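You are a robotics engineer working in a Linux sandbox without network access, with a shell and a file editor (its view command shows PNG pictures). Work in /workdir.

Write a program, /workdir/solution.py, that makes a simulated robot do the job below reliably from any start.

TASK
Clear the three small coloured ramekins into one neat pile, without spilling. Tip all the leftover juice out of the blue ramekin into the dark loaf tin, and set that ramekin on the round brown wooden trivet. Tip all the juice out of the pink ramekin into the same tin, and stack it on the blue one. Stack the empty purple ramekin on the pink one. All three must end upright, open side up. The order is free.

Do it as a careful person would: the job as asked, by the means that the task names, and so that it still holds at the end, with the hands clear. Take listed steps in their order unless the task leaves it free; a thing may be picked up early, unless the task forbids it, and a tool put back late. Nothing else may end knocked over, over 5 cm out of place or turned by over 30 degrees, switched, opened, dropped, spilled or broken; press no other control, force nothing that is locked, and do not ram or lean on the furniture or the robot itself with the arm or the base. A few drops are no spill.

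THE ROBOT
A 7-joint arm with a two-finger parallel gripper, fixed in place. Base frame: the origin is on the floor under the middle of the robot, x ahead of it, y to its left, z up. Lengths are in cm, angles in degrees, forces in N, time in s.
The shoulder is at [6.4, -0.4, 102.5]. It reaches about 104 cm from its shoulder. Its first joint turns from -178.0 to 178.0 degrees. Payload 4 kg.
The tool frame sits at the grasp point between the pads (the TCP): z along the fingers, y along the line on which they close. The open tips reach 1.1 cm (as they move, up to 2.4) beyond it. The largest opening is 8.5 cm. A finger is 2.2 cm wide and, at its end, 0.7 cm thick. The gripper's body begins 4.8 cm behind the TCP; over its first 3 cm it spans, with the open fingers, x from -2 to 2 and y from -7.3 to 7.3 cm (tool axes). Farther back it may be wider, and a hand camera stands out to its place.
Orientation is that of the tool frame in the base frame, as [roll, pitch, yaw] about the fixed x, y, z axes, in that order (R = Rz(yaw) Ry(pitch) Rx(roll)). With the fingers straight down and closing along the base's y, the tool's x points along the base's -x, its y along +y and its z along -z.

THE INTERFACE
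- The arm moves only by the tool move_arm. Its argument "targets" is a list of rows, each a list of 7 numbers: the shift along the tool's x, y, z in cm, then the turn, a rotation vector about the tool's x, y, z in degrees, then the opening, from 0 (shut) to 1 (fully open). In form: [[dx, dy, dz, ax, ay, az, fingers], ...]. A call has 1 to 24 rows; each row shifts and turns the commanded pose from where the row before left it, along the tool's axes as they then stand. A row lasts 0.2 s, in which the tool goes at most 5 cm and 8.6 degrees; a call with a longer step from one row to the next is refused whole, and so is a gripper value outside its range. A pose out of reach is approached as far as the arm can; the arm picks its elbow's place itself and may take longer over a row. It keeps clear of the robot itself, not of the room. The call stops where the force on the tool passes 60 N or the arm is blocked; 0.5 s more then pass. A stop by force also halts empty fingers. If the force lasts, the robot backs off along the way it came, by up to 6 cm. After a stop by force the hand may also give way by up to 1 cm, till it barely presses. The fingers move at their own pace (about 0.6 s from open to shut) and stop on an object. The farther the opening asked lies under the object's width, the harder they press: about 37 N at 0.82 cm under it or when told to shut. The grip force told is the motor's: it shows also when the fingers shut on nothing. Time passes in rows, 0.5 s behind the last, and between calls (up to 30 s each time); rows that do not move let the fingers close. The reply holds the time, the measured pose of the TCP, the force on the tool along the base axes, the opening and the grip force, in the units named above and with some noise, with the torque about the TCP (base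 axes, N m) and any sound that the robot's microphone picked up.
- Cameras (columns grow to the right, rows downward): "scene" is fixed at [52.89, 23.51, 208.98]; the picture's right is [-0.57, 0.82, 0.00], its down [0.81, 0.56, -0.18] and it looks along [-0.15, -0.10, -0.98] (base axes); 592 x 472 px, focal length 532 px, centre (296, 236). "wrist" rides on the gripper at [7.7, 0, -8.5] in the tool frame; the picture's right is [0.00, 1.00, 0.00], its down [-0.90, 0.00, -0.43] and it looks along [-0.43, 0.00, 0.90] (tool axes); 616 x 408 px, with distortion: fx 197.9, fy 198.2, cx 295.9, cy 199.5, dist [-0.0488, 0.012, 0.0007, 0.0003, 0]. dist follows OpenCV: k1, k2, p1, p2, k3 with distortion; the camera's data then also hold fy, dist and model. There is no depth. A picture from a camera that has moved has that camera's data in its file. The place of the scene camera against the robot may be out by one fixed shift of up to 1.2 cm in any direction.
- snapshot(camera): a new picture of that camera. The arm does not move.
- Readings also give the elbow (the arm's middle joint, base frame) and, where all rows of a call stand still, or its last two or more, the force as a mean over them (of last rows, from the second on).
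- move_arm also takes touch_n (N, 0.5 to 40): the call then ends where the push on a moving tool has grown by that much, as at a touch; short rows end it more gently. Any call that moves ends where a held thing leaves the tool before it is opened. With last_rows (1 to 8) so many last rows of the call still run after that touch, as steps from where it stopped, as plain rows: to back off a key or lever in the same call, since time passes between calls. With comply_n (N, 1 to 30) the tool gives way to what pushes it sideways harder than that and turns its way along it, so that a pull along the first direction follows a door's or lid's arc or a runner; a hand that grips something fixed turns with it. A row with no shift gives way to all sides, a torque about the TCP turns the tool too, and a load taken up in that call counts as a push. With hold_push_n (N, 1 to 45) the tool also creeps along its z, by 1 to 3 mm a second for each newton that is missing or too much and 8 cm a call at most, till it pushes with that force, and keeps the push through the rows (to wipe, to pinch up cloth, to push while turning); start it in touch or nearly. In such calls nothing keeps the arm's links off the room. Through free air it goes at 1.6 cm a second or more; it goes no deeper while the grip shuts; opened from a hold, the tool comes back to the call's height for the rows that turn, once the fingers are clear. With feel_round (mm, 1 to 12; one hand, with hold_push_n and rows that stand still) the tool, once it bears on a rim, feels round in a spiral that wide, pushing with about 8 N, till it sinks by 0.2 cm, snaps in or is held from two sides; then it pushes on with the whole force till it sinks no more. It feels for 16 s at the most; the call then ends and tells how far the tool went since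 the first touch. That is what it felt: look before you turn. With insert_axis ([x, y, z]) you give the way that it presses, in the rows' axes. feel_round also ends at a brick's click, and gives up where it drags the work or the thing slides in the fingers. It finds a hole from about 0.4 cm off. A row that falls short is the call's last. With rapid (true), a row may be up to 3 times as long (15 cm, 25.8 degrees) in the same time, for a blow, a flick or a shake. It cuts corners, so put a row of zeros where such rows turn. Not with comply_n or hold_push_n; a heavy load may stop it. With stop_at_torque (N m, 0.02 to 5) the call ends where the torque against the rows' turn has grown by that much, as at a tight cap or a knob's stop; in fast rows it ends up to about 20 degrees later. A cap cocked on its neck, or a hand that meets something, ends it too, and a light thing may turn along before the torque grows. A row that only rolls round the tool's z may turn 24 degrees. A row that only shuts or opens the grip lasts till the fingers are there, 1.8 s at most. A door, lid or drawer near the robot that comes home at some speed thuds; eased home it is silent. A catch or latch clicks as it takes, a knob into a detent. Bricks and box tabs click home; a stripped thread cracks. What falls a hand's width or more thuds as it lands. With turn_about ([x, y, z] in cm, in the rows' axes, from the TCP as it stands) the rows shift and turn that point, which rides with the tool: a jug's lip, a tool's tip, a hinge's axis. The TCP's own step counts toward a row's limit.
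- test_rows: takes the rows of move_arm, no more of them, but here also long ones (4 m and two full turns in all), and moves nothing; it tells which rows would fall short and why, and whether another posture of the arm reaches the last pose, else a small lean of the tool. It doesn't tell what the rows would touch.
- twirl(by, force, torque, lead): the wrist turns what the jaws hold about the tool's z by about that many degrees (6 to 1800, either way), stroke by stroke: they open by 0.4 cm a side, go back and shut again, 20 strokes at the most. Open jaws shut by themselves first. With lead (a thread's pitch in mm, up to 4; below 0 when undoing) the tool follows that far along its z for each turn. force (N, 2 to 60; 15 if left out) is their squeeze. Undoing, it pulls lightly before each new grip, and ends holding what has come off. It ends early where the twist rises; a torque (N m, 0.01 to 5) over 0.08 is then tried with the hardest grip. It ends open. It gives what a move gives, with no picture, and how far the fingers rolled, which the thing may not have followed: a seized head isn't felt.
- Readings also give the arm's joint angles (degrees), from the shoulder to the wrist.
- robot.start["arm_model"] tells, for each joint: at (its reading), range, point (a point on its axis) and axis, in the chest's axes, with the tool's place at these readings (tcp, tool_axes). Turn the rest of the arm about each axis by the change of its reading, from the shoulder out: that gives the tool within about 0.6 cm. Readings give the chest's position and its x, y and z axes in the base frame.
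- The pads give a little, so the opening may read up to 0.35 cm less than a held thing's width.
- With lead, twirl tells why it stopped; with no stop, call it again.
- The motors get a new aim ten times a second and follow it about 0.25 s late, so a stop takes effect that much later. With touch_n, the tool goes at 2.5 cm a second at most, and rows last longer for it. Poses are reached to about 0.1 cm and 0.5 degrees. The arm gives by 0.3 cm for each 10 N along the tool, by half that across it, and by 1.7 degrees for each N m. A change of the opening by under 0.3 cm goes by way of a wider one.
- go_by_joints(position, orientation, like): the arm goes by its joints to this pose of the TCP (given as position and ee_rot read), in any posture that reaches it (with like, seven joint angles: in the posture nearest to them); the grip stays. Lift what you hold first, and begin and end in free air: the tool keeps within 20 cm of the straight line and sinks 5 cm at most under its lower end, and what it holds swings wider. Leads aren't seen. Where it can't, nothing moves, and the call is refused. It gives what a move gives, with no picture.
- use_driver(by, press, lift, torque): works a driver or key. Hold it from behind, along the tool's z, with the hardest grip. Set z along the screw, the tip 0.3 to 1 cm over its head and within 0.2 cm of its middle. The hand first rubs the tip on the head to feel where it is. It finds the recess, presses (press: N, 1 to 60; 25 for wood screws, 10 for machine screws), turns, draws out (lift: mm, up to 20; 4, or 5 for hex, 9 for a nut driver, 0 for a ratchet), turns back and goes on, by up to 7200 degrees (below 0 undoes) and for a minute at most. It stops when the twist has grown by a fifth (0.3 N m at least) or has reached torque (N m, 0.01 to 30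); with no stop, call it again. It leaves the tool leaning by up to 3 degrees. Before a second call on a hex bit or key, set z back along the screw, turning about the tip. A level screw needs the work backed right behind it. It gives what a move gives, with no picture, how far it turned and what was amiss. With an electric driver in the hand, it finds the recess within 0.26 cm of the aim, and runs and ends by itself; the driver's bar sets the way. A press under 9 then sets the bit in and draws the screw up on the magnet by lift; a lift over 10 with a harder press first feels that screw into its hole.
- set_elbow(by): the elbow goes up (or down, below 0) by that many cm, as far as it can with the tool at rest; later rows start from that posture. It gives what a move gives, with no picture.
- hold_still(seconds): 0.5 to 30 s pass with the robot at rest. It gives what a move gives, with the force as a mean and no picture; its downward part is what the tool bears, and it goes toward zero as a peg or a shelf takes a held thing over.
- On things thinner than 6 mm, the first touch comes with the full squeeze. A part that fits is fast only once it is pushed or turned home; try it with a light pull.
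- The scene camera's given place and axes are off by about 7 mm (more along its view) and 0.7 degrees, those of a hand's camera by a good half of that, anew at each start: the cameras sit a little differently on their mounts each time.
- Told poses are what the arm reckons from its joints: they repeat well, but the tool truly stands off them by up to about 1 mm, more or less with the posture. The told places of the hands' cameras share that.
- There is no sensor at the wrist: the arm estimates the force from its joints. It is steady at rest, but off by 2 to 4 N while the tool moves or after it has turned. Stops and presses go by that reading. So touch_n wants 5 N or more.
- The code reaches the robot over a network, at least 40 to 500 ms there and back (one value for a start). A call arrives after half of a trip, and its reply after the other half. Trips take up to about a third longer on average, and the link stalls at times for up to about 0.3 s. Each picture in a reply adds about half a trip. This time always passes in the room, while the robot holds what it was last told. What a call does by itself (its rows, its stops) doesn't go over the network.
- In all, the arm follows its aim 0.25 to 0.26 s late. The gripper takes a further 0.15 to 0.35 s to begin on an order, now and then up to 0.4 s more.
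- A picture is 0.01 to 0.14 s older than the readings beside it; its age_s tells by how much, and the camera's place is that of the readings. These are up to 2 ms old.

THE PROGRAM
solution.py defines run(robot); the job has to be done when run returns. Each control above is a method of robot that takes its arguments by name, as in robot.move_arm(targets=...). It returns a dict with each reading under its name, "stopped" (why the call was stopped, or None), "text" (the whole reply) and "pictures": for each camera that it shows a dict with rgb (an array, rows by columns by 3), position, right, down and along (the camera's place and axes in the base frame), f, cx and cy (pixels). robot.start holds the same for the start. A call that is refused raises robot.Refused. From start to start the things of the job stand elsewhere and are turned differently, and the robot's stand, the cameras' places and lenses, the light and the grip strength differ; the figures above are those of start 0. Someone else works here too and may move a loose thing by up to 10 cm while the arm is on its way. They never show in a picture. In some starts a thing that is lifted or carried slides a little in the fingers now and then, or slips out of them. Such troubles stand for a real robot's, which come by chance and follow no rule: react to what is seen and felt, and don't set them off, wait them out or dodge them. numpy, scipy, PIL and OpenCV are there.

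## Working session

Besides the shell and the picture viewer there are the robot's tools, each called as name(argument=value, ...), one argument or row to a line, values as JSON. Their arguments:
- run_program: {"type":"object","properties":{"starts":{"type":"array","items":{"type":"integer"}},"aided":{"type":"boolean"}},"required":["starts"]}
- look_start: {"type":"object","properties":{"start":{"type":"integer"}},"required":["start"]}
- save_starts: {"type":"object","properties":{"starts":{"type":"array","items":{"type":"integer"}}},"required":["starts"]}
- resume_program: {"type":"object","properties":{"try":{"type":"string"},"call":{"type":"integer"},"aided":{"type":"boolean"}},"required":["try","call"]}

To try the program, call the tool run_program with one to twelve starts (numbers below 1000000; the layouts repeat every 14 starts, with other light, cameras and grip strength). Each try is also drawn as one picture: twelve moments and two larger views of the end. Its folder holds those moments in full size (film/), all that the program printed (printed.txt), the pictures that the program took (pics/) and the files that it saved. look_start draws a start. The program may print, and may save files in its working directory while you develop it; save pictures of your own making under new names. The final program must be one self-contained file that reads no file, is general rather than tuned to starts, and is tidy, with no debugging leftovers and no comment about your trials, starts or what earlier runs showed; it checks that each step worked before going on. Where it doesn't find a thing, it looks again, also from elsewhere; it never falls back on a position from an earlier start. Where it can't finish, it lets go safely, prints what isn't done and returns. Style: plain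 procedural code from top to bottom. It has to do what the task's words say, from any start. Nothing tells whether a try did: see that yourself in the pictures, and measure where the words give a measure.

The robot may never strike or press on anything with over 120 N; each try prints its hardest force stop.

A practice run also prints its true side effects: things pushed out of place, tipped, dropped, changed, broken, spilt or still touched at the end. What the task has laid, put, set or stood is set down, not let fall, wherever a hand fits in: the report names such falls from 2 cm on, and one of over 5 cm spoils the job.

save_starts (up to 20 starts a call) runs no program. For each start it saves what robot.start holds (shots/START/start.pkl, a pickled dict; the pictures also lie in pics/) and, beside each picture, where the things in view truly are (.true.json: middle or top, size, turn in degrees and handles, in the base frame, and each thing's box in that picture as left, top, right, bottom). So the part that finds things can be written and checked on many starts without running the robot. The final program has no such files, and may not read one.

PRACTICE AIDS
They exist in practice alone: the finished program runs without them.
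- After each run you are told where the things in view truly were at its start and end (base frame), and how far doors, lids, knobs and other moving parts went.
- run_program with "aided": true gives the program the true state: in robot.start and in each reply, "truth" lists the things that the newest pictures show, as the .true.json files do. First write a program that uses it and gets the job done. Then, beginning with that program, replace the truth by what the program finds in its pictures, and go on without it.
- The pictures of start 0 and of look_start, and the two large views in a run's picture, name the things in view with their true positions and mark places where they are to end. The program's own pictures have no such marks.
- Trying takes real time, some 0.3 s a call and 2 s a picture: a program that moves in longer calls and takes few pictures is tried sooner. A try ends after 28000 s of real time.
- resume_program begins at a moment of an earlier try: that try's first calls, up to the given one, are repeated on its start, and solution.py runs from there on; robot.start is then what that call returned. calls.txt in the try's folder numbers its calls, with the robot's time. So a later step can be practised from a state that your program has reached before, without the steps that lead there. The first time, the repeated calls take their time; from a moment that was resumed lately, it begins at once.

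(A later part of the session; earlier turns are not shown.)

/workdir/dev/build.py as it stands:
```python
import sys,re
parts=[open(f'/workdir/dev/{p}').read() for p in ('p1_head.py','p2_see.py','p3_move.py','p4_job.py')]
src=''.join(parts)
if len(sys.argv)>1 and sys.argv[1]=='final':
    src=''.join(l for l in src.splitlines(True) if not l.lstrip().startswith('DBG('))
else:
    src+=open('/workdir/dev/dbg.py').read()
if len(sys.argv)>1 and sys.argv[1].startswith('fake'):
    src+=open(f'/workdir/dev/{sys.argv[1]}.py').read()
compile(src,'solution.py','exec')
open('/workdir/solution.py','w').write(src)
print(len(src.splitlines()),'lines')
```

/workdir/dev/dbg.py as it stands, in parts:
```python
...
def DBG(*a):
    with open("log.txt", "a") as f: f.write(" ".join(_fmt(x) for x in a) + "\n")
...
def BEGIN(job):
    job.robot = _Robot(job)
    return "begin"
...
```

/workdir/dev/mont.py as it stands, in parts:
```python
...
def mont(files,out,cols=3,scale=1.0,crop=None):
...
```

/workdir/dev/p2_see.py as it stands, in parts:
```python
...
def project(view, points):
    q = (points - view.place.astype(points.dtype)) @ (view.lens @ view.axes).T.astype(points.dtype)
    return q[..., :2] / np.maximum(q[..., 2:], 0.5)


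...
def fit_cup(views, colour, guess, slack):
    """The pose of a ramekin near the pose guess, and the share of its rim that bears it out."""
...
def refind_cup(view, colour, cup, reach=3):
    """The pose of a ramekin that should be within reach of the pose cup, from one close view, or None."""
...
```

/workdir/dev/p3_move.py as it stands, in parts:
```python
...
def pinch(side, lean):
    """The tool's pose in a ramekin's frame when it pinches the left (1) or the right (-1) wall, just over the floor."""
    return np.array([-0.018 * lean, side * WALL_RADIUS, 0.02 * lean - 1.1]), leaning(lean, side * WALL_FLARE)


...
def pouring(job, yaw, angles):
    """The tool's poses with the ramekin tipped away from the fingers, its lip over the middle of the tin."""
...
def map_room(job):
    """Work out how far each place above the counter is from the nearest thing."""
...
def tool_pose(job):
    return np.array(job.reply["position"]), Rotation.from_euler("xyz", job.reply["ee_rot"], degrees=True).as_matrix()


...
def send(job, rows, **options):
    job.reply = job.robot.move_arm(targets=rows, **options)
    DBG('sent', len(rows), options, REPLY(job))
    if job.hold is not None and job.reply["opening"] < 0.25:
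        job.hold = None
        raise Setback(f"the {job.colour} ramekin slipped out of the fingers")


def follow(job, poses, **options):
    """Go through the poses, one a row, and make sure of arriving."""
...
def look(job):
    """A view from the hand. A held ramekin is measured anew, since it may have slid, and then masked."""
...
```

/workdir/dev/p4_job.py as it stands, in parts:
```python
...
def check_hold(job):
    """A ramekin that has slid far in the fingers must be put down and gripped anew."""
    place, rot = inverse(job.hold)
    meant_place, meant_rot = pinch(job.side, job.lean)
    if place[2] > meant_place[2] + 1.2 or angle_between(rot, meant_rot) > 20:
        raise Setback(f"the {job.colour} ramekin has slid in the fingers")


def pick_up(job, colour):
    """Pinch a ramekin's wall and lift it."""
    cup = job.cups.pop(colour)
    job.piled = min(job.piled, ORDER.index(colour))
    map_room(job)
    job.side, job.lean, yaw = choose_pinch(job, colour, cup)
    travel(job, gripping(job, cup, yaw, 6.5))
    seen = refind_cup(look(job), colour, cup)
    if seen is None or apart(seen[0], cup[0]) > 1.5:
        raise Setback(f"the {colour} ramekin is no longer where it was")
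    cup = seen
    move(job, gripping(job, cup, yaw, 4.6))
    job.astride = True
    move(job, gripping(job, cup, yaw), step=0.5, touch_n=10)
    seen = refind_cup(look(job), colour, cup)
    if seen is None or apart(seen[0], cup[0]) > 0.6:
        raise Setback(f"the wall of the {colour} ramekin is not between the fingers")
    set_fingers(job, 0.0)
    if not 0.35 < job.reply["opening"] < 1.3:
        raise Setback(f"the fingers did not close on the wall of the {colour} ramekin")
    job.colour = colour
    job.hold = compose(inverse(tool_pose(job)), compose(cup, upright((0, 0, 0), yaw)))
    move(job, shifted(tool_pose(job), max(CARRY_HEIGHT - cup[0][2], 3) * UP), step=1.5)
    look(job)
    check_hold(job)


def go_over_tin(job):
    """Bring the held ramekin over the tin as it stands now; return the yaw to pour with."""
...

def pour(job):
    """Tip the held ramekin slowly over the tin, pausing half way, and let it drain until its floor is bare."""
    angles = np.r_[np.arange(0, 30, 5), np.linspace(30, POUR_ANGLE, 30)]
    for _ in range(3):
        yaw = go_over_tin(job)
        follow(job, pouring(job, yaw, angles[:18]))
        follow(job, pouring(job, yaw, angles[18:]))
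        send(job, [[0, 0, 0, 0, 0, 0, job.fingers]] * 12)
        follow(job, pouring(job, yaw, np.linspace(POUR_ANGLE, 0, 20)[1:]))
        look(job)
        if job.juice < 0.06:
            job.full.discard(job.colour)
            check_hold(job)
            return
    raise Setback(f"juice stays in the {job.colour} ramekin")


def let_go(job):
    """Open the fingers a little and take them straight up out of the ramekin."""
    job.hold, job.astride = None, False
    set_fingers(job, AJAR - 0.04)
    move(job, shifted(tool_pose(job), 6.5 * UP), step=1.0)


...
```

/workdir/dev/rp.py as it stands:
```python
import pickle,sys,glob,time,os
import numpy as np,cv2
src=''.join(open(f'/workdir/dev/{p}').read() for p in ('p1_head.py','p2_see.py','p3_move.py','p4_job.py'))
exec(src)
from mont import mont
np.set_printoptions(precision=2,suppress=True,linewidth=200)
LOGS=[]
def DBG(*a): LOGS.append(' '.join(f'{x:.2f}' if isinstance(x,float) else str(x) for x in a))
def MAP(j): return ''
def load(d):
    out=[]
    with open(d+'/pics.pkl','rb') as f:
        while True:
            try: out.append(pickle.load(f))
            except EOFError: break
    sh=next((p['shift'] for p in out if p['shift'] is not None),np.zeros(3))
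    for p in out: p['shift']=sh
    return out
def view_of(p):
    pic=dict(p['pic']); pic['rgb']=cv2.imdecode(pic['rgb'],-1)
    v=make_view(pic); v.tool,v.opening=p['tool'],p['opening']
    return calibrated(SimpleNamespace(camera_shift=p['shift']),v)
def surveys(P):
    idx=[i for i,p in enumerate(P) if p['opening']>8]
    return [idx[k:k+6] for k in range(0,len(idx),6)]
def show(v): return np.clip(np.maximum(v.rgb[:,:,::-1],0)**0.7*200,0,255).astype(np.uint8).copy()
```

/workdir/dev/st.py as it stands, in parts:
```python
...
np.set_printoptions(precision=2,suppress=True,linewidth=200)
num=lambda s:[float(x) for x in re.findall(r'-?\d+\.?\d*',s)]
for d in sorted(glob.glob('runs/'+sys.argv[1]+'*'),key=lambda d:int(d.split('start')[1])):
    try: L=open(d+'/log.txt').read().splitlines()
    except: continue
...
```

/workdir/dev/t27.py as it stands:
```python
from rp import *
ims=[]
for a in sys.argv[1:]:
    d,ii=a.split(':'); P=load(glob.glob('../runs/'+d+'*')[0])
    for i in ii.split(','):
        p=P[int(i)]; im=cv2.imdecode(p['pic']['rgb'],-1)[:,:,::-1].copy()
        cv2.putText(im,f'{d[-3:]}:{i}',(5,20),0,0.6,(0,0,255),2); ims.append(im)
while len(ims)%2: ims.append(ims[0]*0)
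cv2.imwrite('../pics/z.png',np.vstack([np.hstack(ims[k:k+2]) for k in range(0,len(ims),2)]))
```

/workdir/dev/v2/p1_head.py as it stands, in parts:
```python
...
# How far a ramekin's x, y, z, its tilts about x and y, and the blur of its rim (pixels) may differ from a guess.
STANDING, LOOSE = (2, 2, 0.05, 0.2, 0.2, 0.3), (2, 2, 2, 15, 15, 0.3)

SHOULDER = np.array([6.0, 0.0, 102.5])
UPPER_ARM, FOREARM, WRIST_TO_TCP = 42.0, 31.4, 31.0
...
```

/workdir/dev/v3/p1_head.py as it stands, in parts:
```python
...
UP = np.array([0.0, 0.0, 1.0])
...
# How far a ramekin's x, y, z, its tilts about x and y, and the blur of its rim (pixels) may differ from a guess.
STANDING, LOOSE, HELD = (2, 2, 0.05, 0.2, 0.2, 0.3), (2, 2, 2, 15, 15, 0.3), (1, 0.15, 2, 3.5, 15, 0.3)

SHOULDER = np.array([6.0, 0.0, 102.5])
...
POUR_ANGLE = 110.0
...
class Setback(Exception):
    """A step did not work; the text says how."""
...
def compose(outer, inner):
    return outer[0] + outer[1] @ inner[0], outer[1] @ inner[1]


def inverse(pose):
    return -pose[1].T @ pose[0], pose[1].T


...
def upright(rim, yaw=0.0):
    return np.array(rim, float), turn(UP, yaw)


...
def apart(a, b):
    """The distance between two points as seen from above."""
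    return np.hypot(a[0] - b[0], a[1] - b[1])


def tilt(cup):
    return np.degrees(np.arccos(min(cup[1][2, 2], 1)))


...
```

View /workdir/pics/z.png

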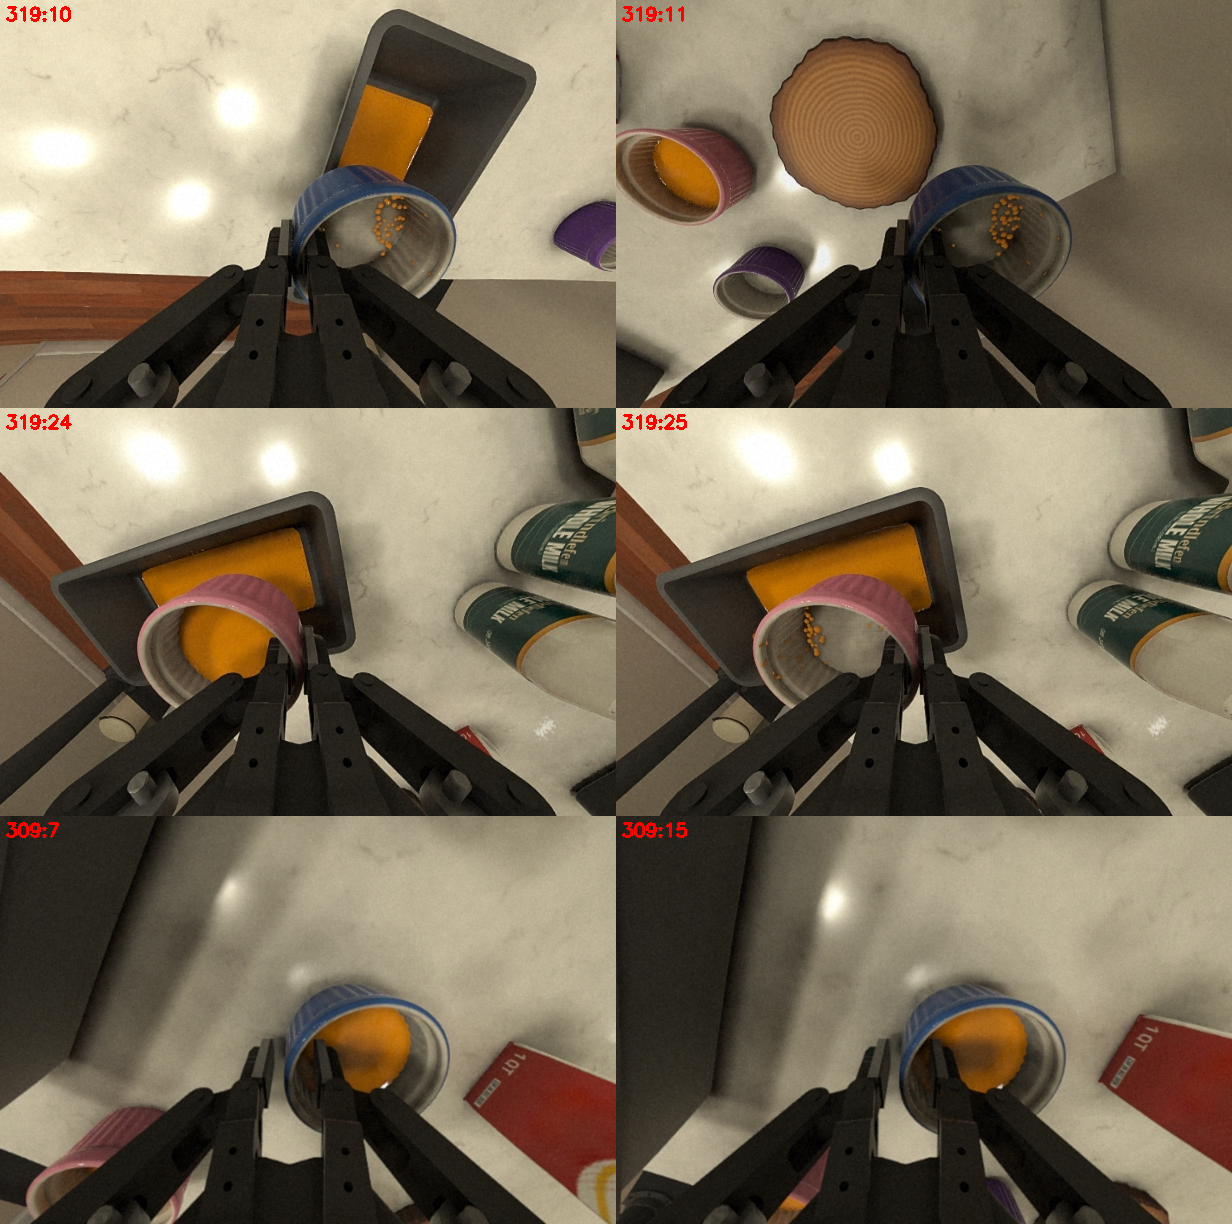

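```bash
cd /workdir && python3 - <<'E'
import json
t=json.load(open('shots/11/pics/000_scene.true.json'))
for x in t['things']:
    if x['name'] in('ramekin','loaf tin'): print(x)
print([k for k in t])
E
ls runs/020_start319 runs/020_start319/film; ls runs | head -40; ls dev
```

```text
{'name': 'ramekin', 'centre': [70.6, 7.1, 93.3], 'size': [9.0, 8.8, 4.6], 'yaw': -11.0, 'tilt': 0, 'foot_top_z': [91.0, 95.6], 'box': [320, 365, 366, 413]}
{'name': 'loaf tin', 'centre': [48.4, 30.6, 94.5], 'size': [25.0, 13.0, 7.0], 'yaw': 171.0, 'tilt': 0, 'foot_top_z': [91.0, 98.0], 'box': [363, 188, 451, 307]}
{'name': 'ramekin', 'centre': [58.4, -11.0, 93.3], 'size': [9.0, 8.8, 4.6], 'yaw': -166.0, 'tilt': 0, 'foot_top_z': [91.0, 95.6], 'box': [214, 340, 259, 386]}
{'name': 'ramekin', 'centre': [44.3, -5.9, 93.3], 'size': [9.0, 8.8, 4.6], 'yaw': -18.0, 'tilt': 0, 'foot_top_z': [91.0, 95.6], 'box': [217, 269, 260, 314]}
['time_s', 'things']
runs/020_start319:
calls.txt
film
film.png
log.pkl
log.txt
pics
pics.pkl
printed.txt
solution.py

runs/020_start319/film:
00_0s.png
01_44s.png
02_61s.png
03_92s.png
04_134s.png
05_169s.png
06_202s.png
07_262s.png
08_336s.png
09_434s.png
10_510s.png
11_619s.png
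002_start5
003_start5
004_start5
005_start14
005_start15
005_start16
005_start17
005_start18
005_start19
005_start20
006_start21
006_start28
007_start28
007_start29
007_start30
007_start31
007_start32
007_start34
007_start37
007_start39
007_start41
008_start45
008_start47
008_start48
008_start49
008_start50
008_start51
008_start52
008_start53
008_start54
008_start55
008_start56
008_start62
009_start63
009_start64
010_start65
011_start104
011_start106
011_start111
011_start113
ba.pkl
ba.py
base.py
build.py
dbg.py
e1.py
e2.py
e3.py
fake1.py
fake2.py
fake3.py
fake4.py
fc.py
kin.py
lg.py
maps.py
mont.py
p1_head.py
p2_see.py
p3_move.py
p4_job.py
per0.py
rp.py
st.py
t1.py
t10.py
t11.py
t12.py
t13.py
t14.py
t15.py
t16.py
t17.py
t18.py
t19.py
t2.py
t20.py
t21.py
t22.py
t23.py
t24.py
t25.py
t26.py
t27.py
t3.py
t4.py
t5.py
t6.py
t7.py
t8.py
t9.py
tinpics.pkl
tp.py
v1
v2
v3
```

```bash
cd /workdir/dev && cat > t28.py <<'E'
from rp import *
# close-ups of the held cup in each picture after a pour
ims=[]
for d in sorted(glob.glob('../runs/'+sys.argv[1]+'*')):
    P=load(d); L=open(d+'/log.txt').read().splitlines(); cur=None; prev=1
    for l in L:
        if l.startswith('PIC'): cur=int(l.split()[1])
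        if l.startswith('held'):
            j=float(l.split()[-1])
            if (prev>0.5 and j<0.5 and P[cur]['colour']!='purple') or (len(sys.argv)>2 and j<0.5 and P[cur]['colour']=='pink'):
                p=P[cur]; v=view_of(p); cup=compose(v.tool,p['hold']); c=project(v,cup[0][None]-2*cup[1][:,2])[0].astype(int)
                im=cv2.resize(show(v)[c[1]-55:c[1]+55,c[0]-70:c[0]+70],None,fx=1.6,fy=1.6,interpolation=cv2.INTER_CUBIC)
                cv2.putText(im,f'{d[-3:]}:{cur} {j}',(3,14),0,0.5,(0,255,0),1); ims.append(im)
            prev=j
mont(ims,'../pics/z.png',6)
E
python3 t28.py 020
```

```text
(no output)
```

View /workdir/pics/z.png

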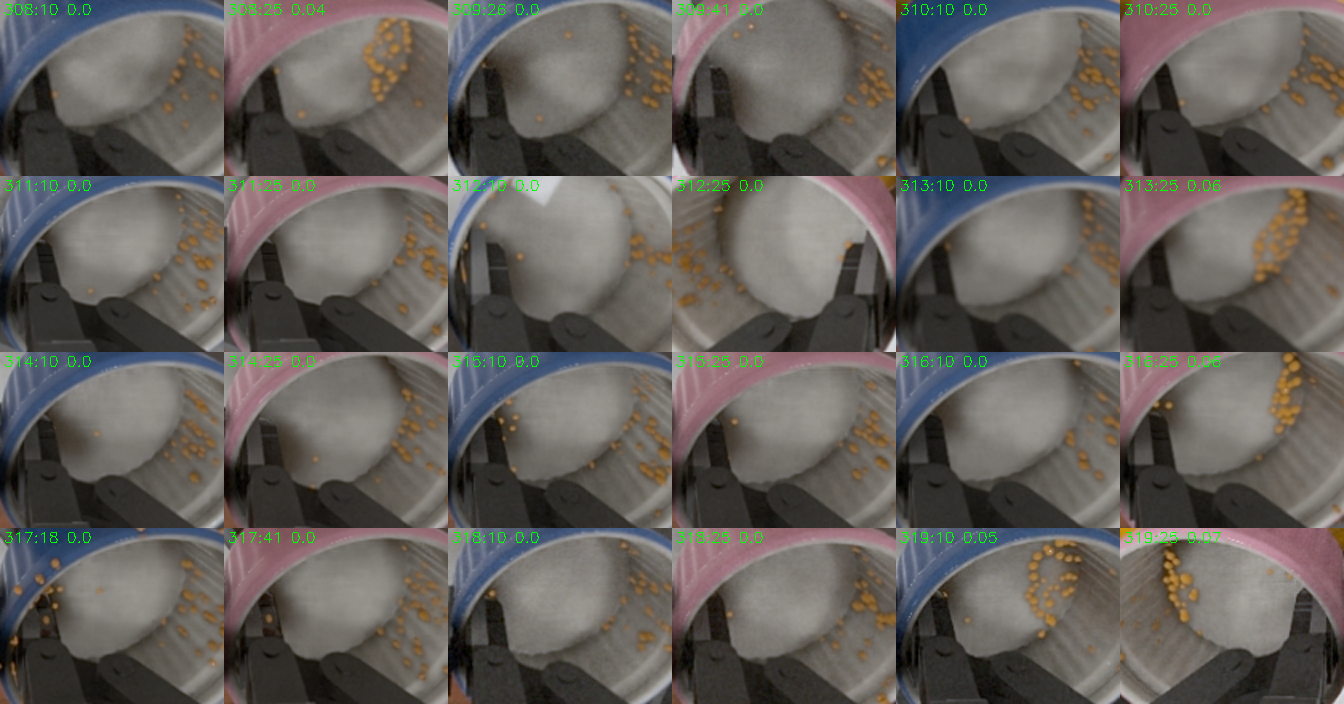

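```bash
cd /workdir/dev && python3 t28.py 020_start319 all; grep -n "" ../runs/020_start319/calls.txt | sed -n 18,36p | cut -c1-160
```

```text
18:18 49.1 s snapshot
19:19 51.1 s move_arm
20:20 53.5 s move_arm
21:21 53.9 s snapshot
22:22 54.5 s test_rows
23:23 56.6 s move_arm
24:24 60.7 s move_arm
25:25 61.0 s snapshot
26:26 65.7 s move_arm
27:27 70.3 s move_arm
28:28 73.5 s move_arm
29:29 78.1 s move_arm
30:30 78.5 s snapshot
31:31 81.0 s move_arm
32:32 86.6 s move_arm
33:33 86.9 s snapshot
34:34 89.8 s move_arm
35:35 90.1 s snapshot
36:36 91.8 s move_arm
```

View /workdir/pics/z.png

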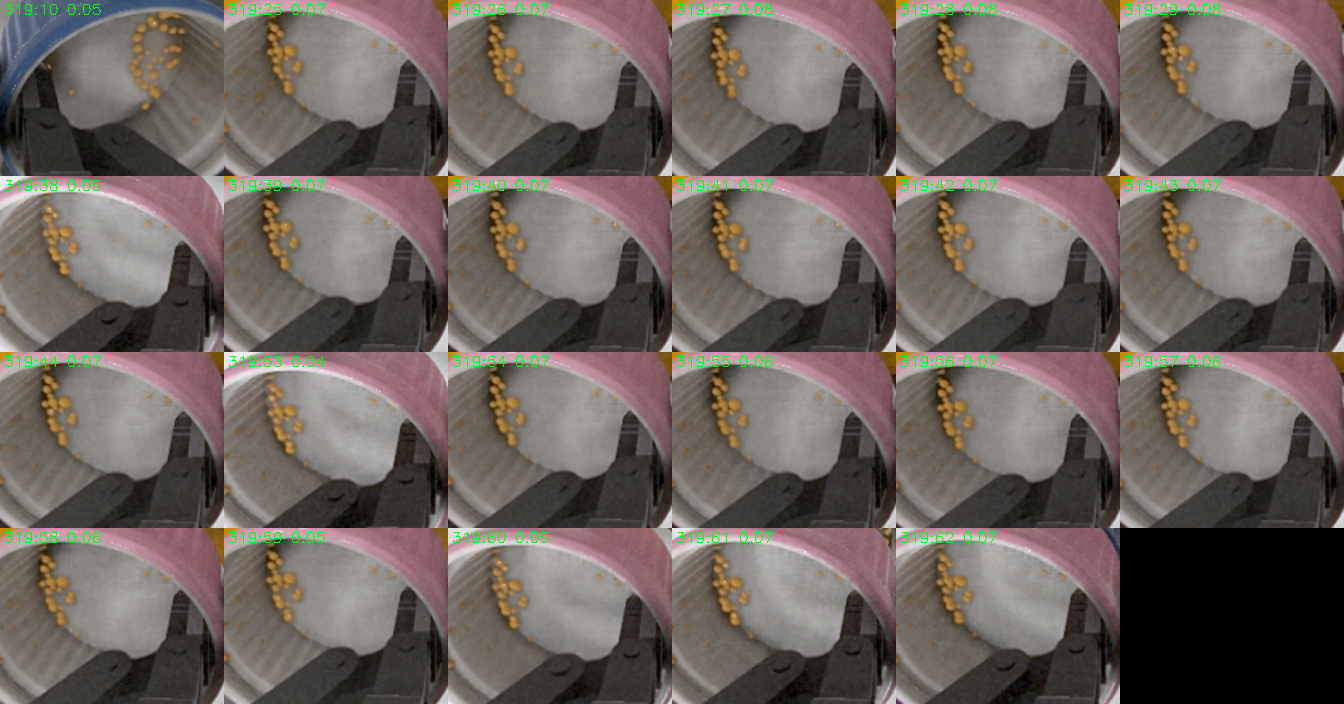

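```bash
cd /workdir && grep -m1 "^shift" runs/020_start319/log.txt; grep -m1 "^pouryaw" runs/020_start319/log.txt | cut -c1-40; cat > dev/fake5.py <<'E'

def run(robot):
    job = SimpleNamespace(robot=robot, reply=robot.start, fingers=0.0, camera_shift=np.array(SHIFT), tin=np.array([48.4,30.6,171]),
        room=None, colour="blue", side=1, lean=0, hold=inverse(pinch(1, 0)), juice=0)
    BEGIN(job)
    rot = compose(tool_pose(job), job.hold)[1]
    yaw = np.degrees(np.arctan2(rot[1, 0], rot[0, 0]))
    look(job)
    angles = np.r_[np.arange(0, 30, 5), np.linspace(30, POUR_ANGLE, 30)]
    follow(job, pouring(job, yaw, angles[:18])); follow(job, pouring(job, yaw, angles[18:]))
    look(job)
    robot.hold_still(seconds=3); look(job)
    robot.hold_still(seconds=10); look(job)
    follow(job, pouring(job, yaw, np.linspace(110, 135, 8)))
    robot.hold_still(seconds=5); look(job)
    up = tool_pose(job)[1].T @ UP
    send(job, [[*(s * 3 * up), 0, 0, 0, 0] for s in (1, -1, 1, -1, 1, -1)], rapid=True); look(job)
    follow(job, pouring(job, yaw, np.linspace(135, 0, 24)))
    look(job)
E
python3 - <<'E'
import re
l=[l for l in open('/workdir/runs/020_start319/log.txt') if l.startswith('shift')][0]
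v=[float(x) for x in re.findall(r'-?\d+\.?\d*',l)]
s=open('/workdir/dev/fake5.py').read().replace('SHIFT',str(v)); open('/workdir/dev/fake5.py','w').write(s)
E
python3 dev/build.py fake5
```

```text
shift [ 0.02  0.08 -0.13]
pouryaw 5.36 [  0.6    5.36   0.73  -4.6
1022 lines
```

resume_program(
  try="020_start319",
  call=24,
)

```text
start 319: the program ran to its end; ended at 104 s after 15 calls; force stops 0; side effects: ramekin is still touched; picture: runs/021_start319/film.png
truly, at the start (base frame, cm): ramekin middle [70.6, 7.1, 93.3], turned -11.0 degrees; loaf tin middle [48.4, 30.6, 94.5], turned 171.0 degrees; wood slice trivet top [53.0, -27.0, 92.8], turned -90.0 degrees; ramekin middle [58.4, -11.0, 93.3], turned -166.0 degrees; ramekin middle [44.3, -5.9, 93.3], turned -18.0 degrees; lid middle [70.3, -8.5, 114.1], turned -152.0 degrees; wood slice trivet middle [53.0, -27.0, 91.9], turned -90.0 degrees; cream carton middle [70.3, -8.5, 102.6], turned -152.0 degrees
truly, at the end (base frame, cm): ramekin middle [48.2, 35.1, 102.2], turned -90.0 degrees; loaf tin middle [48.4, 30.6, 94.5], turned 171.0 degrees; wood slice trivet top [53.0, -27.0, 92.8], turned -90.0 degrees; ramekin middle [58.4, -11.0, 93.3], turned -166.0 degrees; ramekin middle [44.3, -5.9, 93.3], turned -18.0 degrees; glass measuring jug middle [70.7, 57.7, 96.8], turned -78.0 degrees; small milk bottle middle [74.3, 17.3, 100.0], turned 178.0 degrees; orange bottle cap middle [74.3, 17.3, 108.5], turned 178.0 degrees; small milk bottle middle [79.0, 23.3, 100.0], turned -128.0 degrees; orange bottle cap middle [79.0, 23.3, 108.5], turned -128.0 degrees; small milk bottle middle [83.7, 30.3, 94.1], turned -165.0 degrees; latex finger cot middle [86.6, 50.1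, 91.6], turned -28.0 degrees
truly, parts that move: top right drawer unit drawer slides from 0 (shut) to 475 (open) mm: 0 at the start, 0 to 0 on the way, 0 at the end; second right drawer unit drawer slides from 0 (shut) to 475 (open) mm: 0 at the start, 0 to 0 on the way, 0 at the end
```

```bash
cd /workdir/dev && grep "^held\|STOP" ../runs/021_start319/log.txt | cut -c1-140; python3 - <<'E'
from rp import *
P=load('../runs/021_start319'); ims=[]
for i,p in enumerate(P):
    v=view_of(p); cup=compose(v.tool,p['hold']); c=project(v,cup[0][None]-2*cup[1][:,2])[0].astype(int)
    im=cv2.resize(show(v)[c[1]-70:c[1]+70,c[0]-80:c[0]+100],None,fx=2,fy=2,interpolation=cv2.INTER_CUBIC)
    cv2.putText(im,f'{i}',(3,14),0,0.5,(0,255,0),1); ims.append(im)
mont(ims,'../pics/z.png',4)
E
```

```text
held [ 48.21  34.81 102.18] [-0.03  0.06  0.07] [0.03 0.74 0.  ] juice 0.97
held [ 48.3   31.44 109.42] [-0.05  0.08 -0.2 ] [-0.11  1.65  0.  ] juice 0.00
held [ 48.31  31.48 109.44] [-0.06  0.07 -0.23] [0.04 1.06 0.  ] juice 0.00
held [ 48.36  31.63 109.43] [-0.07  0.04 -0.37] [-0.83 -0.89 -0.  ] juice 0.00
held [ 48.43  28.88 117.71] [-0.04  0.02 -0.08] [-0.54  2.02 -0.  ] juice 0.00
held [ 48.4   28.84 117.7 ] [ 0.01  0.09 -0.01] [-0.56  2.02 -0.  ] juice 0.00
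held [ 48.03  35.09 102.19] [-0.08  0.09  0.04] [-0.77  1.37  0.  ] juice 0.00
```

View /workdir/pics/z.png

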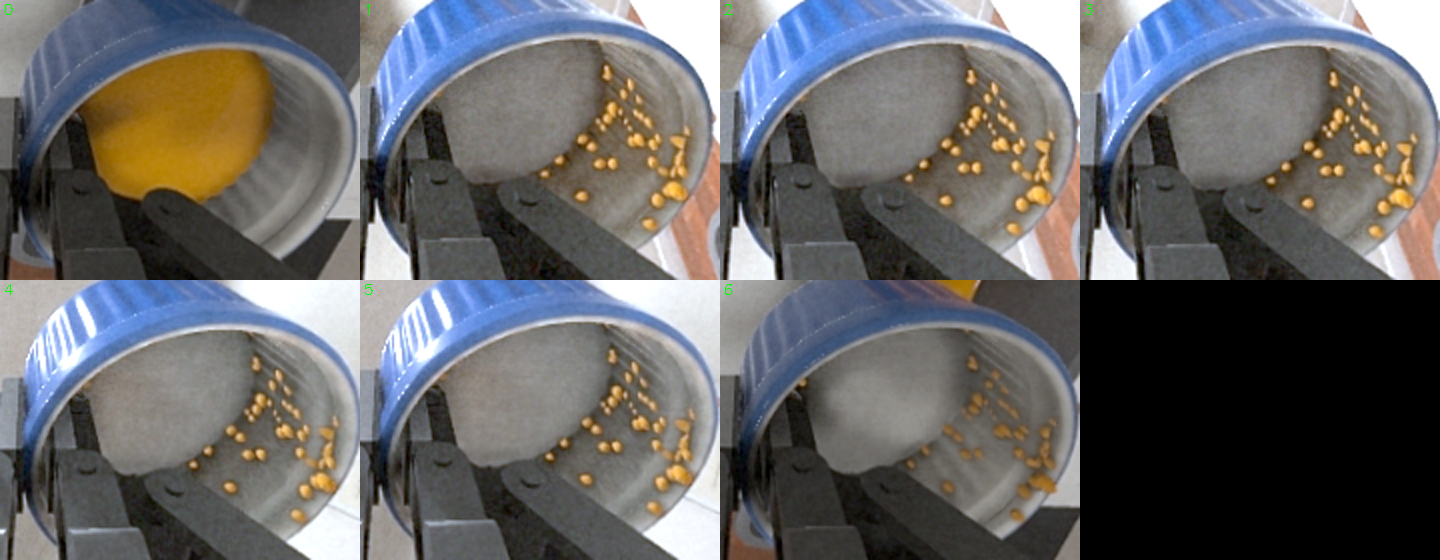

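```bash
cd /workdir/dev && grep "^shift" ../runs/020*/log.txt ../runs/019*/log.txt | sed 's/.*start//' | tr '\n' ' '; echo; cat > t29.py <<'E'
from rp import *
import re, json, multiprocessing as mp
num=lambda s:[float(x) for x in re.findall(r'-?\d+\.?\d*',s)]
def one(d):
    s=int(d.split('start')[1]); P=load(d); L=open(d+'/log.txt').read().splitlines(); out=[]
    T=[np.array(t['centre'][:2]) for t in json.load(open(f'../shots/{s%14}/pics/000_scene.true.json'))['things'] if t['name']=='ramekin']
    for k,l in enumerate(L):
        if not l.startswith('PIC'): continue
        i=int(l.split()[1]); p=P[i]
        if p['hold'] is not None or not 1.5<p['opening']<3 or not L[k+1].startswith('fit'): continue
        col=L[k+1].split()[1]; v=num(L[k+1]); c=np.array(v[:3]); z=min((95.6,97.4,102,106.6),key=lambda z:abs(z-c[2]))
        view=view_of(p); kind='astride' if p['tool'][0][2]<z+0.5 else ('approach' if z==95.6 else 'stacked')
        t=min(T,key=lambda t:apart(t,c)); r=[]
        for sz in (0.05,0.15,0.3):
            globals()['STANDING']=(2,2,sz,0.2,0.2,0.3); LOGS.clear()
            cup=refind_cup(view,col,upright((c[0],c[1],z))); f=num(LOGS[-1])
            r.append([f[-2],f[2]-z,apart(f,t) if apart(f,t)<1.2 and z==95.6 else np.nan])
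        out.append((kind,s,i,np.array(r)))
    return out
with mp.Pool(2) as pool: R=sum(pool.map(one,sorted(glob.glob('../runs/019*')+glob.glob('../runs/020*'))),[])
for kind in ('approach','astride','stacked'):
    M=np.array([r[3] for r in R if r[0]==kind]); print(kind,len(M))
    for j in range(3): print('  share low',np.sort(M[:,j,0])[:7],'dz',M[:,j,1].min().round(2),M[:,j,1].max().round(2),'err mean/max',np.nanmean(M[:,j,2]).round(2),np.nanmax(M[:,j,2]).round(2))
for r in R:
    if r[3][:,0].min()<0.8: print(r[:3],r[3].ravel())
E
python3 t29.py 2>&1 | grep -v Warn
```

```text
308/log.txt:shift [-0.14 -0.42  0.15] 309/log.txt:shift [ 0.18  0.04 -0.15] 310/log.txt:shift [-0.42 -0.19  0.34] 311/log.txt:shift [-0.04  0.59 -0.24] 312/log.txt:shift [0.34 0.14 0.64] 313/log.txt:shift [ 0.04 -0.34  0.64] 314/log.txt:shift [ 0.12 -0.06 -0.36] 315/log.txt:shift [0.   0.07 0.15] 316/log.txt:shift [0.18 0.25 0.73] 317/log.txt:shift [0.04 0.13 0.2 ] 318/log.txt:shift [ 0.3   0.09 -0.1 ] 319/log.txt:shift [ 0.02  0.08 -0.13] 210/log.txt:shift [-0.14 -0.36  0.14] 211/log.txt:shift [-0.5   0.31  0.01] 212/log.txt:shift [0.06 0.09 0.05] 213/log.txt:shift [0.15 0.21 1.3 ] 214/log.txt:shift [ 0.08 -0.02  0.25] 215/log.txt:shift [0.02 0.33 0.63] 216/log.txt:shift [ 0.3  -0.04  0.03] 217/log.txt:shift [ 0.4   0.18 -0.17] 218/log.txt:shift [ 0.24 -0.32  1.13] 219/log.txt:shift [-0.06  0.24  0.24] 221/log.txt:shift [0.02 0.1  0.12] 223/log.txt:shift [-0.34  0.36 -0.65] 
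multiprocessing.pool.RemoteTraceback: 
"""
Traceback (most recent call last):
  File "/workdir/dev/t29.py", line 16, in one
    cup=refind_cup(view,col,upright((c[0],c[1],z))); f=num(LOGS[-1])
                                                           ~~~~^^^^
IndexError: list index out of range
"""

The above exception was the direct cause of the following exception:

Traceback (most recent call last):
  File "/workdir/dev/t29.py", line 20, in <module>
    with mp.Pool(2) as pool: R=sum(pool.map(one,sorted(glob.glob('../runs/019*')+glob.glob('../runs/020*'))),[])
                                   ~~~~~~~~^^^^^^^^^^^^^^^^^^^^^^^^^^^^^^^^^^^^^^^^^^^^^^^^^^^^^^^^^^^^^^^^^
IndexError: list index out of range
```

```bash
cd /workdir/dev && sed -i 's/; f=num(LOGS\[-1\])/; f=num(LOGS[-1]) if LOGS else [np.nan]*5/' t29.py && python3 t29.py 2>&1 | grep -v Warn
```

```text
  for j in range(3): print('  share low',np.sort(M[:,j,0])[:7],'dz',M[:,j,1].min().round(2),M[:,j,1].max().round(2),'err mean/max',np.nanmean(M[:,j,2]).round(2),np.nanmax(M[:,j,2]).round(2))
  for j in range(3): print('  share low',np.sort(M[:,j,0])[:7],'dz',M[:,j,1].min().round(2),M[:,j,1].max().round(2),'err mean/max',np.nanmean(M[:,j,2]).round(2),np.nanmax(M[:,j,2]).round(2))
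approach 91
  share low [0.84 0.95 0.95 0.96 0.96 0.97 0.97] dz -0.05 0.07 err mean/max 0.13 0.88
  share low [0.84 0.95 0.95 0.96 0.96 0.97 0.97] dz -0.05 0.07 err mean/max 0.13 0.88
  share low [0.84 0.95 0.95 0.96 0.96 0.97 0.97] dz -0.05 0.07 err mean/max 0.13 0.88
astride 90
  share low [0.51 0.62 0.64 0.64 0.67 0.69 0.72] dz nan nan err mean/max 0.14 0.83
  share low [0.51 0.62 0.64 0.64 0.67 0.69 0.72] dz nan nan err mean/max 0.14 0.83
  share low [0.51 0.62 0.64 0.64 0.67 0.69 0.72] dz nan nan err mean/max 0.14 0.83
stacked 72
  share low [0.92 0.93 0.96 0.96 0.96 0.96 0.97] dz -0.05 0.05 err mean/max nan nan
  share low [0.92 0.93 0.96 0.96 0.96 0.96 0.97] dz -0.05 0.05 err mean/max nan nan
  share low [0.92 0.93 0.96 0.96 0.96 0.96 0.97] dz -0.05 0.05 err mean/max nan nan
('astride', 211, 7) [0.69 0.06 0.22 0.69 0.06 0.22 0.69 0.06 0.22]
('astride', 216, 7) [0.64 0.04 0.19 0.64 0.04 0.19 0.64 0.04 0.19]
('astride', 216, 23) [0.72 0.03 0.23 0.72 0.03 0.23 0.72 0.03 0.23]
('astride', 309, 15) [0.51 0.02 0.46 0.51 0.02 0.46 0.51 0.02 0.46]
('astride', 309, 23) [0.64 0.02 0.27 0.64 0.02 0.27 0.64 0.02 0.27]
('astride', 309, 38) [0.76 0.07 0.26 0.76 0.07 0.26 0.76 0.07 0.26]
('astride', 309, 53) [0.72 0.03 0.08 0.72 0.03 0.08 0.72 0.03 0.08]
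('astride', 317, 15) [ 0.67 -0.05   nan  0.67 -0.05   nan  0.67 -0.05   nan]
('astride', 317, 30) [ 0.62 -0.04  0.09  0.62 -0.04  0.09  0.62 -0.04  0.09]
```

```bash
cd /workdir/dev && sed -i "s/globals()\['STANDING'\]=/sys.modules['rp'].STANDING=/" t29.py && python3 t29.py 2>&1 | grep -v "Warn\|for j in"
```

```text
approach 91
  share low [0.84 0.95 0.95 0.96 0.96 0.97 0.97] dz -0.05 0.07 err mean/max 0.13 0.88
  share low [0.87 0.95 0.95 0.96 0.96 0.97 0.97] dz -0.17 0.3 err mean/max 0.13 0.87
  share low [0.89 0.95 0.95 0.96 0.96 0.97 0.97] dz -0.22 0.39 err mean/max 0.13 0.86
astride 90
  share low [0.51 0.62 0.64 0.64 0.67 0.69 0.72] dz nan nan err mean/max 0.14 0.83
  share low [0.76 0.86 0.87 0.88 0.9  0.9  0.91] dz nan nan err mean/max 0.13 0.83
  share low [0.77 0.86 0.87 0.87 0.88 0.9  0.9 ] dz nan nan err mean/max 0.13 0.83
stacked 72
  share low [0.92 0.93 0.96 0.96 0.96 0.96 0.97] dz -0.05 0.05 err mean/max nan nan
  share low [0.92 0.93 0.96 0.96 0.96 0.97 0.97] dz -0.18 0.22 err mean/max nan nan
  share low [0.92 0.93 0.96 0.96 0.96 0.96 0.97] dz -0.27 0.3 err mean/max nan nan
('astride', 211, 7) [0.69 0.06 0.22 1.   0.21 0.14 1.   0.22 0.15]
('astride', 216, 7) [0.64 0.04 0.19 0.98 0.28 0.06 0.99 0.3  0.06]
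('astride', 216, 23) [0.72 0.03 0.23 1.   0.17 0.14 1.   0.19 0.13]
('astride', 309, 15) [0.51 0.02 0.46 0.91 0.4  0.12 0.91 0.43 0.1 ]
('astride', 309, 23) [0.64 0.02 0.27 0.96 0.35 0.14 0.96 0.38 0.12]
('astride', 309, 38) [0.76 0.07 0.26 1.   0.22 0.16 1.   0.24 0.15]
('astride', 309, 53) [0.72 0.03 0.08 1.   0.32 0.09 0.98 0.34 0.09]
('astride', 317, 15) [ 0.67 -0.05   nan  0.76 -0.19   nan  0.77 -0.23   nan]
('astride', 317, 30) [ 0.62 -0.04  0.09  1.   -0.17  0.16  1.   -0.18  0.17]
```

```bash
cd /workdir/dev && cat > t30.py <<'E'
from rp import *
import re, json, multiprocessing as mp
num=lambda s:[float(x) for x in re.findall(r'-?\d+\.?\d*',s)]
def one(d):
    s=int(d.split('start')[1]); P=load(d); L=open(d+'/log.txt').read().splitlines(); out=[]; last=None
    for k,l in enumerate(L):
        if not l.startswith('PIC'): continue
        i=int(l.split()[1]); p=P[i]
        if p['hold'] is not None or not 1.5<p['opening']<3 or not L[k+1].startswith('fit'): continue
        col=L[k+1].split()[1]; c=np.array(num(L[k+1])[:3])
        if p['tool'][0][2]<c[2]+0.5:
            view=view_of(p); r=[]
            for slack in (LOOSE,(2,2,0.3,0.2,0.2,0.3)):
                cup,share=fit_cup([view],col,upright(last),slack); r+=[share,apart(cup[0],last),tilt(cup)]
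                for dd in (0.8,1.5):
                    r.append(max((sh if apart(cp[0],g)<0.6 else 0) for g in [last+dd*np.array([np.cos(a),np.sin(a),0]) for a in (0,1.57,3.14,4.71)] for cp,sh in [fit_cup([view],col,upright(g),slack)]))
            out.append((s,i,np.array(r)))
        last=c
    return out
with mp.Pool(2) as pool: R=sum(pool.map(one,sorted(glob.glob('../runs/019*')+glob.glob('../runs/020*'))),[])
M=np.array([r[2] for r in R]); print(len(M))
for o in (0,5): print('share',np.sort(M[:,o])[:6],'apart',np.sort(M[:,o+1])[-5:],'tilt',np.sort(M[:,o+2])[-4:],'moved .8',np.sort(M[:,o+3])[-4:],'moved 1.5',np.sort(M[:,o+4])[-4:])
for r in R:
    if r[2][0]<0.8 or r[2][5]<0.8: print(r)
E
python3 t30.py
```

```text
90
share [0.81 0.87 0.9  0.9  0.91 0.92] apart [0.13 0.14 0.14 0.15 0.19] tilt [1.46 1.49 1.86 1.93] moved .8 [0.84 0.87 0.87 0.89] moved 1.5 [0.42 0.42 0.43 0.44]
share [0.79 0.86 0.87 0.87 0.88 0.9 ] apart [0.13 0.15 0.15 0.18 0.19] tilt [0.16 0.16 0.16 0.24] moved .8 [0.   0.   0.26 0.31] moved 1.5 [0. 0. 0. 0.]
(317, 15, array([0.81, 0.09, 1.22, 0.  , 0.  , 0.79, 0.18, 0.08, 0.  , 0.  ]))
```

```bash
cd /workdir/dev && sed -i 's/for slack in (LOOSE,(2,2,0.3,0.2,0.2,0.3))/for slack in ((2,2,0.3,1,1,0.3),(2,2,0.3,0.5,0.5,0.3))/' t30.py && python3 t30.py; python3 - <<'E'
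p=open('p1_head.py').read()
old="STANDING, LOOSE, HELD = (2, 2, 0.05, 0.2, 0.2, 0.3), (2, 2, 2, 15, 15, 0.3), (1, 0.15, 2, 3.5, 15, 0.3)\n"
new="STANDING, LOOSE = (2, 2, 0.05, 0.2, 0.2, 0.3), (2, 2, 2, 15, 15, 0.3)\nASTRIDE, HELD = (2, 2, 0.3, 0.5, 0.5, 0.3), (1, 0.15, 2, 3.5, 15, 0.3)\n"
assert old in p; open('p1_head.py','w').write(p.replace(old,new))
p=open('p4_job.py').read()
old='''    seen = refind_cup(look(job), colour, cup)
    if seen is None or apart(seen[0], cup[0]) > 0.6:
'''
new='''    seen, share = fit_cup([look(job)], colour, cup, ASTRIDE)
    if share < 0.55 or apart(seen[0], cup[0]) > 0.6:
'''
assert old in p; p=p.replace(old,new)
old=p[p.index('def pour('):p.index('def let_go(')]
new='''def pour(job):
    """Tip the held ramekin slowly over the tin, pausing half way, until only clinging drops are left in it."""
    angles = np.r_[np.arange(0, 30, 5), np.linspace(30, POUR_ANGLE, 30), [POUR_ANGLE] * 6]
    for _ in range(3):
        yaw = go_over_tin(job)
        follow(job, pouring(job, yaw, angles[:18]))
        follow(job, pouring(job, yaw, angles[18:]))
        follow(job, pouring(job, yaw, np.linspace(POUR_ANGLE, 0, 20)[1:]))
        look(job)
        if job.juice < 0.2:
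            job.full.discard(job.colour)
            check_hold(job)
            return
    raise Setback(f"juice stays in the {job.colour} ramekin")


'''
open('p4_job.py','w').write(p.replace(old,new))
E
cd .. && python3 dev/build.py && grep -h "^held" runs/019*/log.txt runs/020*/log.txt | awk '{print $NF}' | sort -n | uniq -c | tr '\n' ' '
```

```text
90
share [0.79 0.87 0.9  0.9  0.91 0.92] apart [0.13 0.14 0.14 0.14 0.19] tilt [1.09 1.12 1.29 1.32] moved .8 [0.27 0.28 0.28 0.31] moved 1.5 [0. 0. 0. 0.]
share [0.82 0.87 0.88 0.9  0.9  0.91] apart [0.13 0.14 0.14 0.15 0.19] tilt [0.58 0.7  0.71 0.74] moved .8 [0.   0.   0.   0.33] moved 1.5 [0. 0. 0. 0.]
(317, 15, array([0.79, 0.11, 0.91, 0.  , 0.  , 0.82, 0.14, 0.44, 0.  , 0.  ]))
1003 lines
    262 0.00       2 0.02       6 0.03       5 0.04       5 0.05       6 0.06      13 0.07       4 0.08       2 0.09       3 0.10       3 0.11       5 0.12       3 0.13       2 0.14       1 0.15       1 0.64       1 0.65       1 0.69       1 0.70       1 0.73       2 0.75       1 0.78       1 0.79       1 0.83       1 0.86       2 0.89       1 0.90       3 0.91       2 0.92       1 0.95       7 0.96      29 0.97      77 0.98      43 0.99       9 1.00 
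```

```bash
cd /workdir/dev && sed -i 's/job.juice < 0.2:/job.juice < 0.3:/' p4_job.py && ls ../runs/020_start317/film && python3 t27.py 020_start317:7,14,30,37
```

```text
00_0s.png
01_40s.png
02_52s.png
03_70s.png
04_99s.png
05_120s.png
06_138s.png
07_175s.png
08_218s.png
09_260s.png
10_305s.png
11_347s.png
```

View /workdir/pics/z.png

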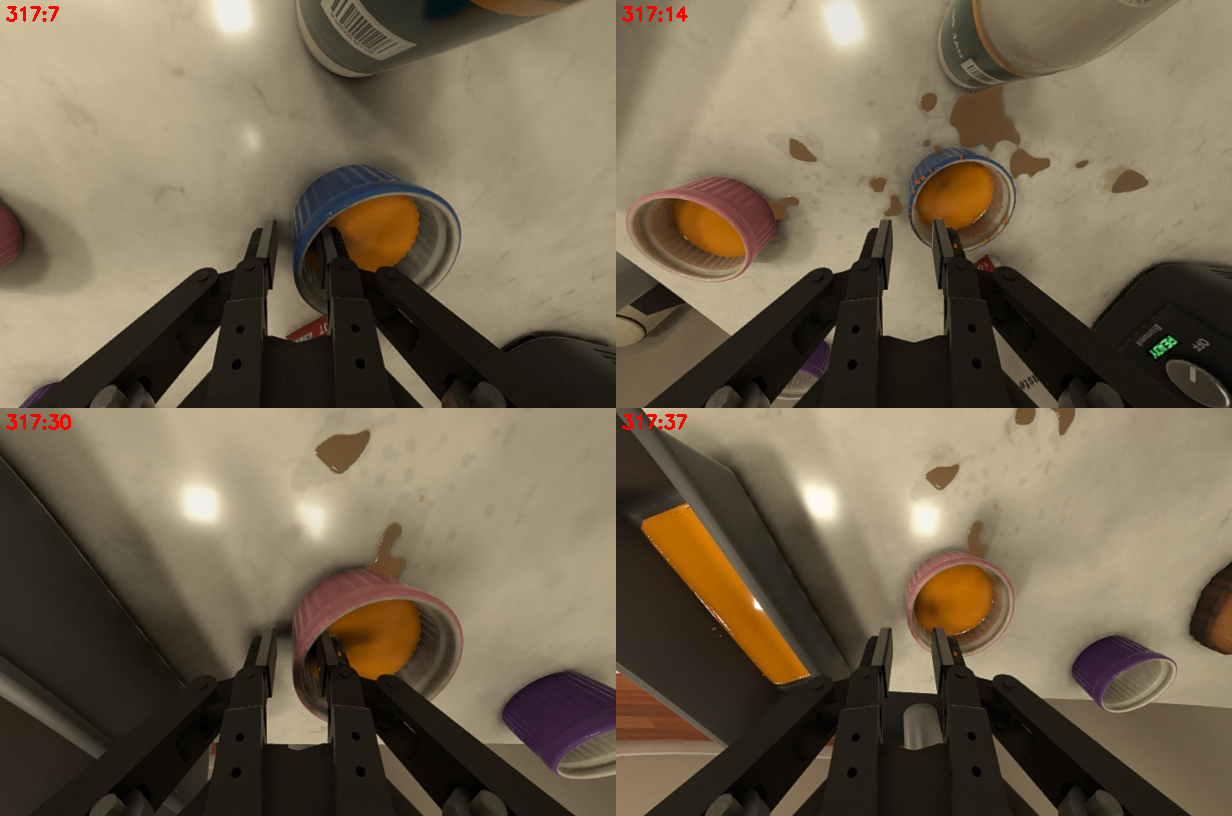

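```bash
cd /workdir && mkdir -p dev/v4 && cp dev/p[1-4]_*.py dev/v4/ && python3 dev/build.py final && awk 'length>120{print FILENAME": "FNR": "length}' solution.py; grep -n "DBG\|open(\|truth" solution.py; python3 - <<'E'
import ast,re,collections
src=open('/workdir/solution.py').read(); t=ast.parse(src)
names=collections.Counter(n.id for n in ast.walk(t) if isinstance(n,ast.Name) and isinstance(n.ctx,ast.Load))
top=[n.name for n in t.body if isinstance(n,(ast.FunctionDef,ast.ClassDef))]+[x.id for n in t.body if isinstance(n,ast.Assign) for tt in n.targets for x in ast.walk(tt) if isinstance(x,ast.Name)]
print('unused',[n for n in top if names[n]==0])
for f in [n for n in ast.walk(t) if isinstance(n,ast.FunctionDef)]:
    st={n.id for n in ast.walk(f) if isinstance(n,ast.Name) and isinstance(n.ctx,ast.Store)}|{a.arg for a in f.args.args}
    ld={n.id for n in ast.walk(f) if isinstance(n,ast.Name) and isinstance(n.ctx,ast.Load)}
    if st-ld-{'_'}: print(f.name,st-ld)
print([m.start() for m in re.finditer(r'\n\n\n\n',src)])
E
python3 -m pyflakes solution.py 2>&1 | head -3; sed -n '/^def go_over_tin/,/^def let_go/p' solution.py
```

```text
946 lines
unused ['run']
[]
python3.13: No module named pyflakes
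def go_over_tin(job):
    """Bring the held ramekin over the tin as it stands now; return the yaw to pour with."""
    confirmed = False
    for _ in range(4):
        for _, yaw in pouring_yaws(job):
            if "every row" in job.robot.test_rows(targets=rows_to(job, pouring(job, yaw, POUR_SWEEP)))["text"]:
                break
        else:
            raise Setback("the arm cannot tip the ramekin over the tin")
        travel(job, pouring(job, yaw, [0])[0])
        view = look(job)
        check_hold(job)
        if confirmed or tin_shows(view, job.tin):
            return yaw
        _, yaw = ranked_yaws(job, job.tin, 50, lambda yaw: [tin_lookout(job, yaw)])[0]
        travel(job, tin_lookout(job, yaw))
        tin = find_tin([look(job)], around(job.tin, 13))
        if tin is None:
            raise Setback("the tin is no longer to be seen")
        confirmed, job.tin = apart(tin, job.tin) < 2, tin
        map_room(job)
    raise Setback("the tin does not show under the ramekin")


def pour(job):
    """Tip the held ramekin slowly over the tin, pausing half way, until only clinging drops are left in it."""
    angles = np.r_[np.arange(0, 30, 5), np.linspace(30, POUR_ANGLE, 30), [POUR_ANGLE] * 6]
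    for _ in range(3):
        yaw = go_over_tin(job)
        follow(job, pouring(job, yaw, angles[:18]))
        follow(job, pouring(job, yaw, angles[18:]))
        follow(job, pouring(job, yaw, np.linspace(POUR_ANGLE, 0, 20)[1:]))
        look(job)
        if job.juice < 0.3:
            job.full.discard(job.colour)
            check_hold(job)
            return
    raise Setback(f"juice stays in the {job.colour} ramekin")


def let_go(job):
```

```bash
cd /workdir && cat > dev/fake6.py <<'E'

_pick, _N = pick_up, [0]
def pick_up(job, colour):
    _N[0] += 1
    _pick(job, colour)
    a = np.radians(_N[0] * 137 + job.trivet[0] * 31 + job.trivet[1] * 17)
    d = 9.5 * np.array([np.cos(a), np.sin(a), 0])
    if job.tin is not None and _N[0] < 3:
        DBG('FAKE', job.tin, d)
        job.tin = job.tin + d
    map_room(job)
E
python3 dev/build.py fake6
```

```text
1014 lines
```

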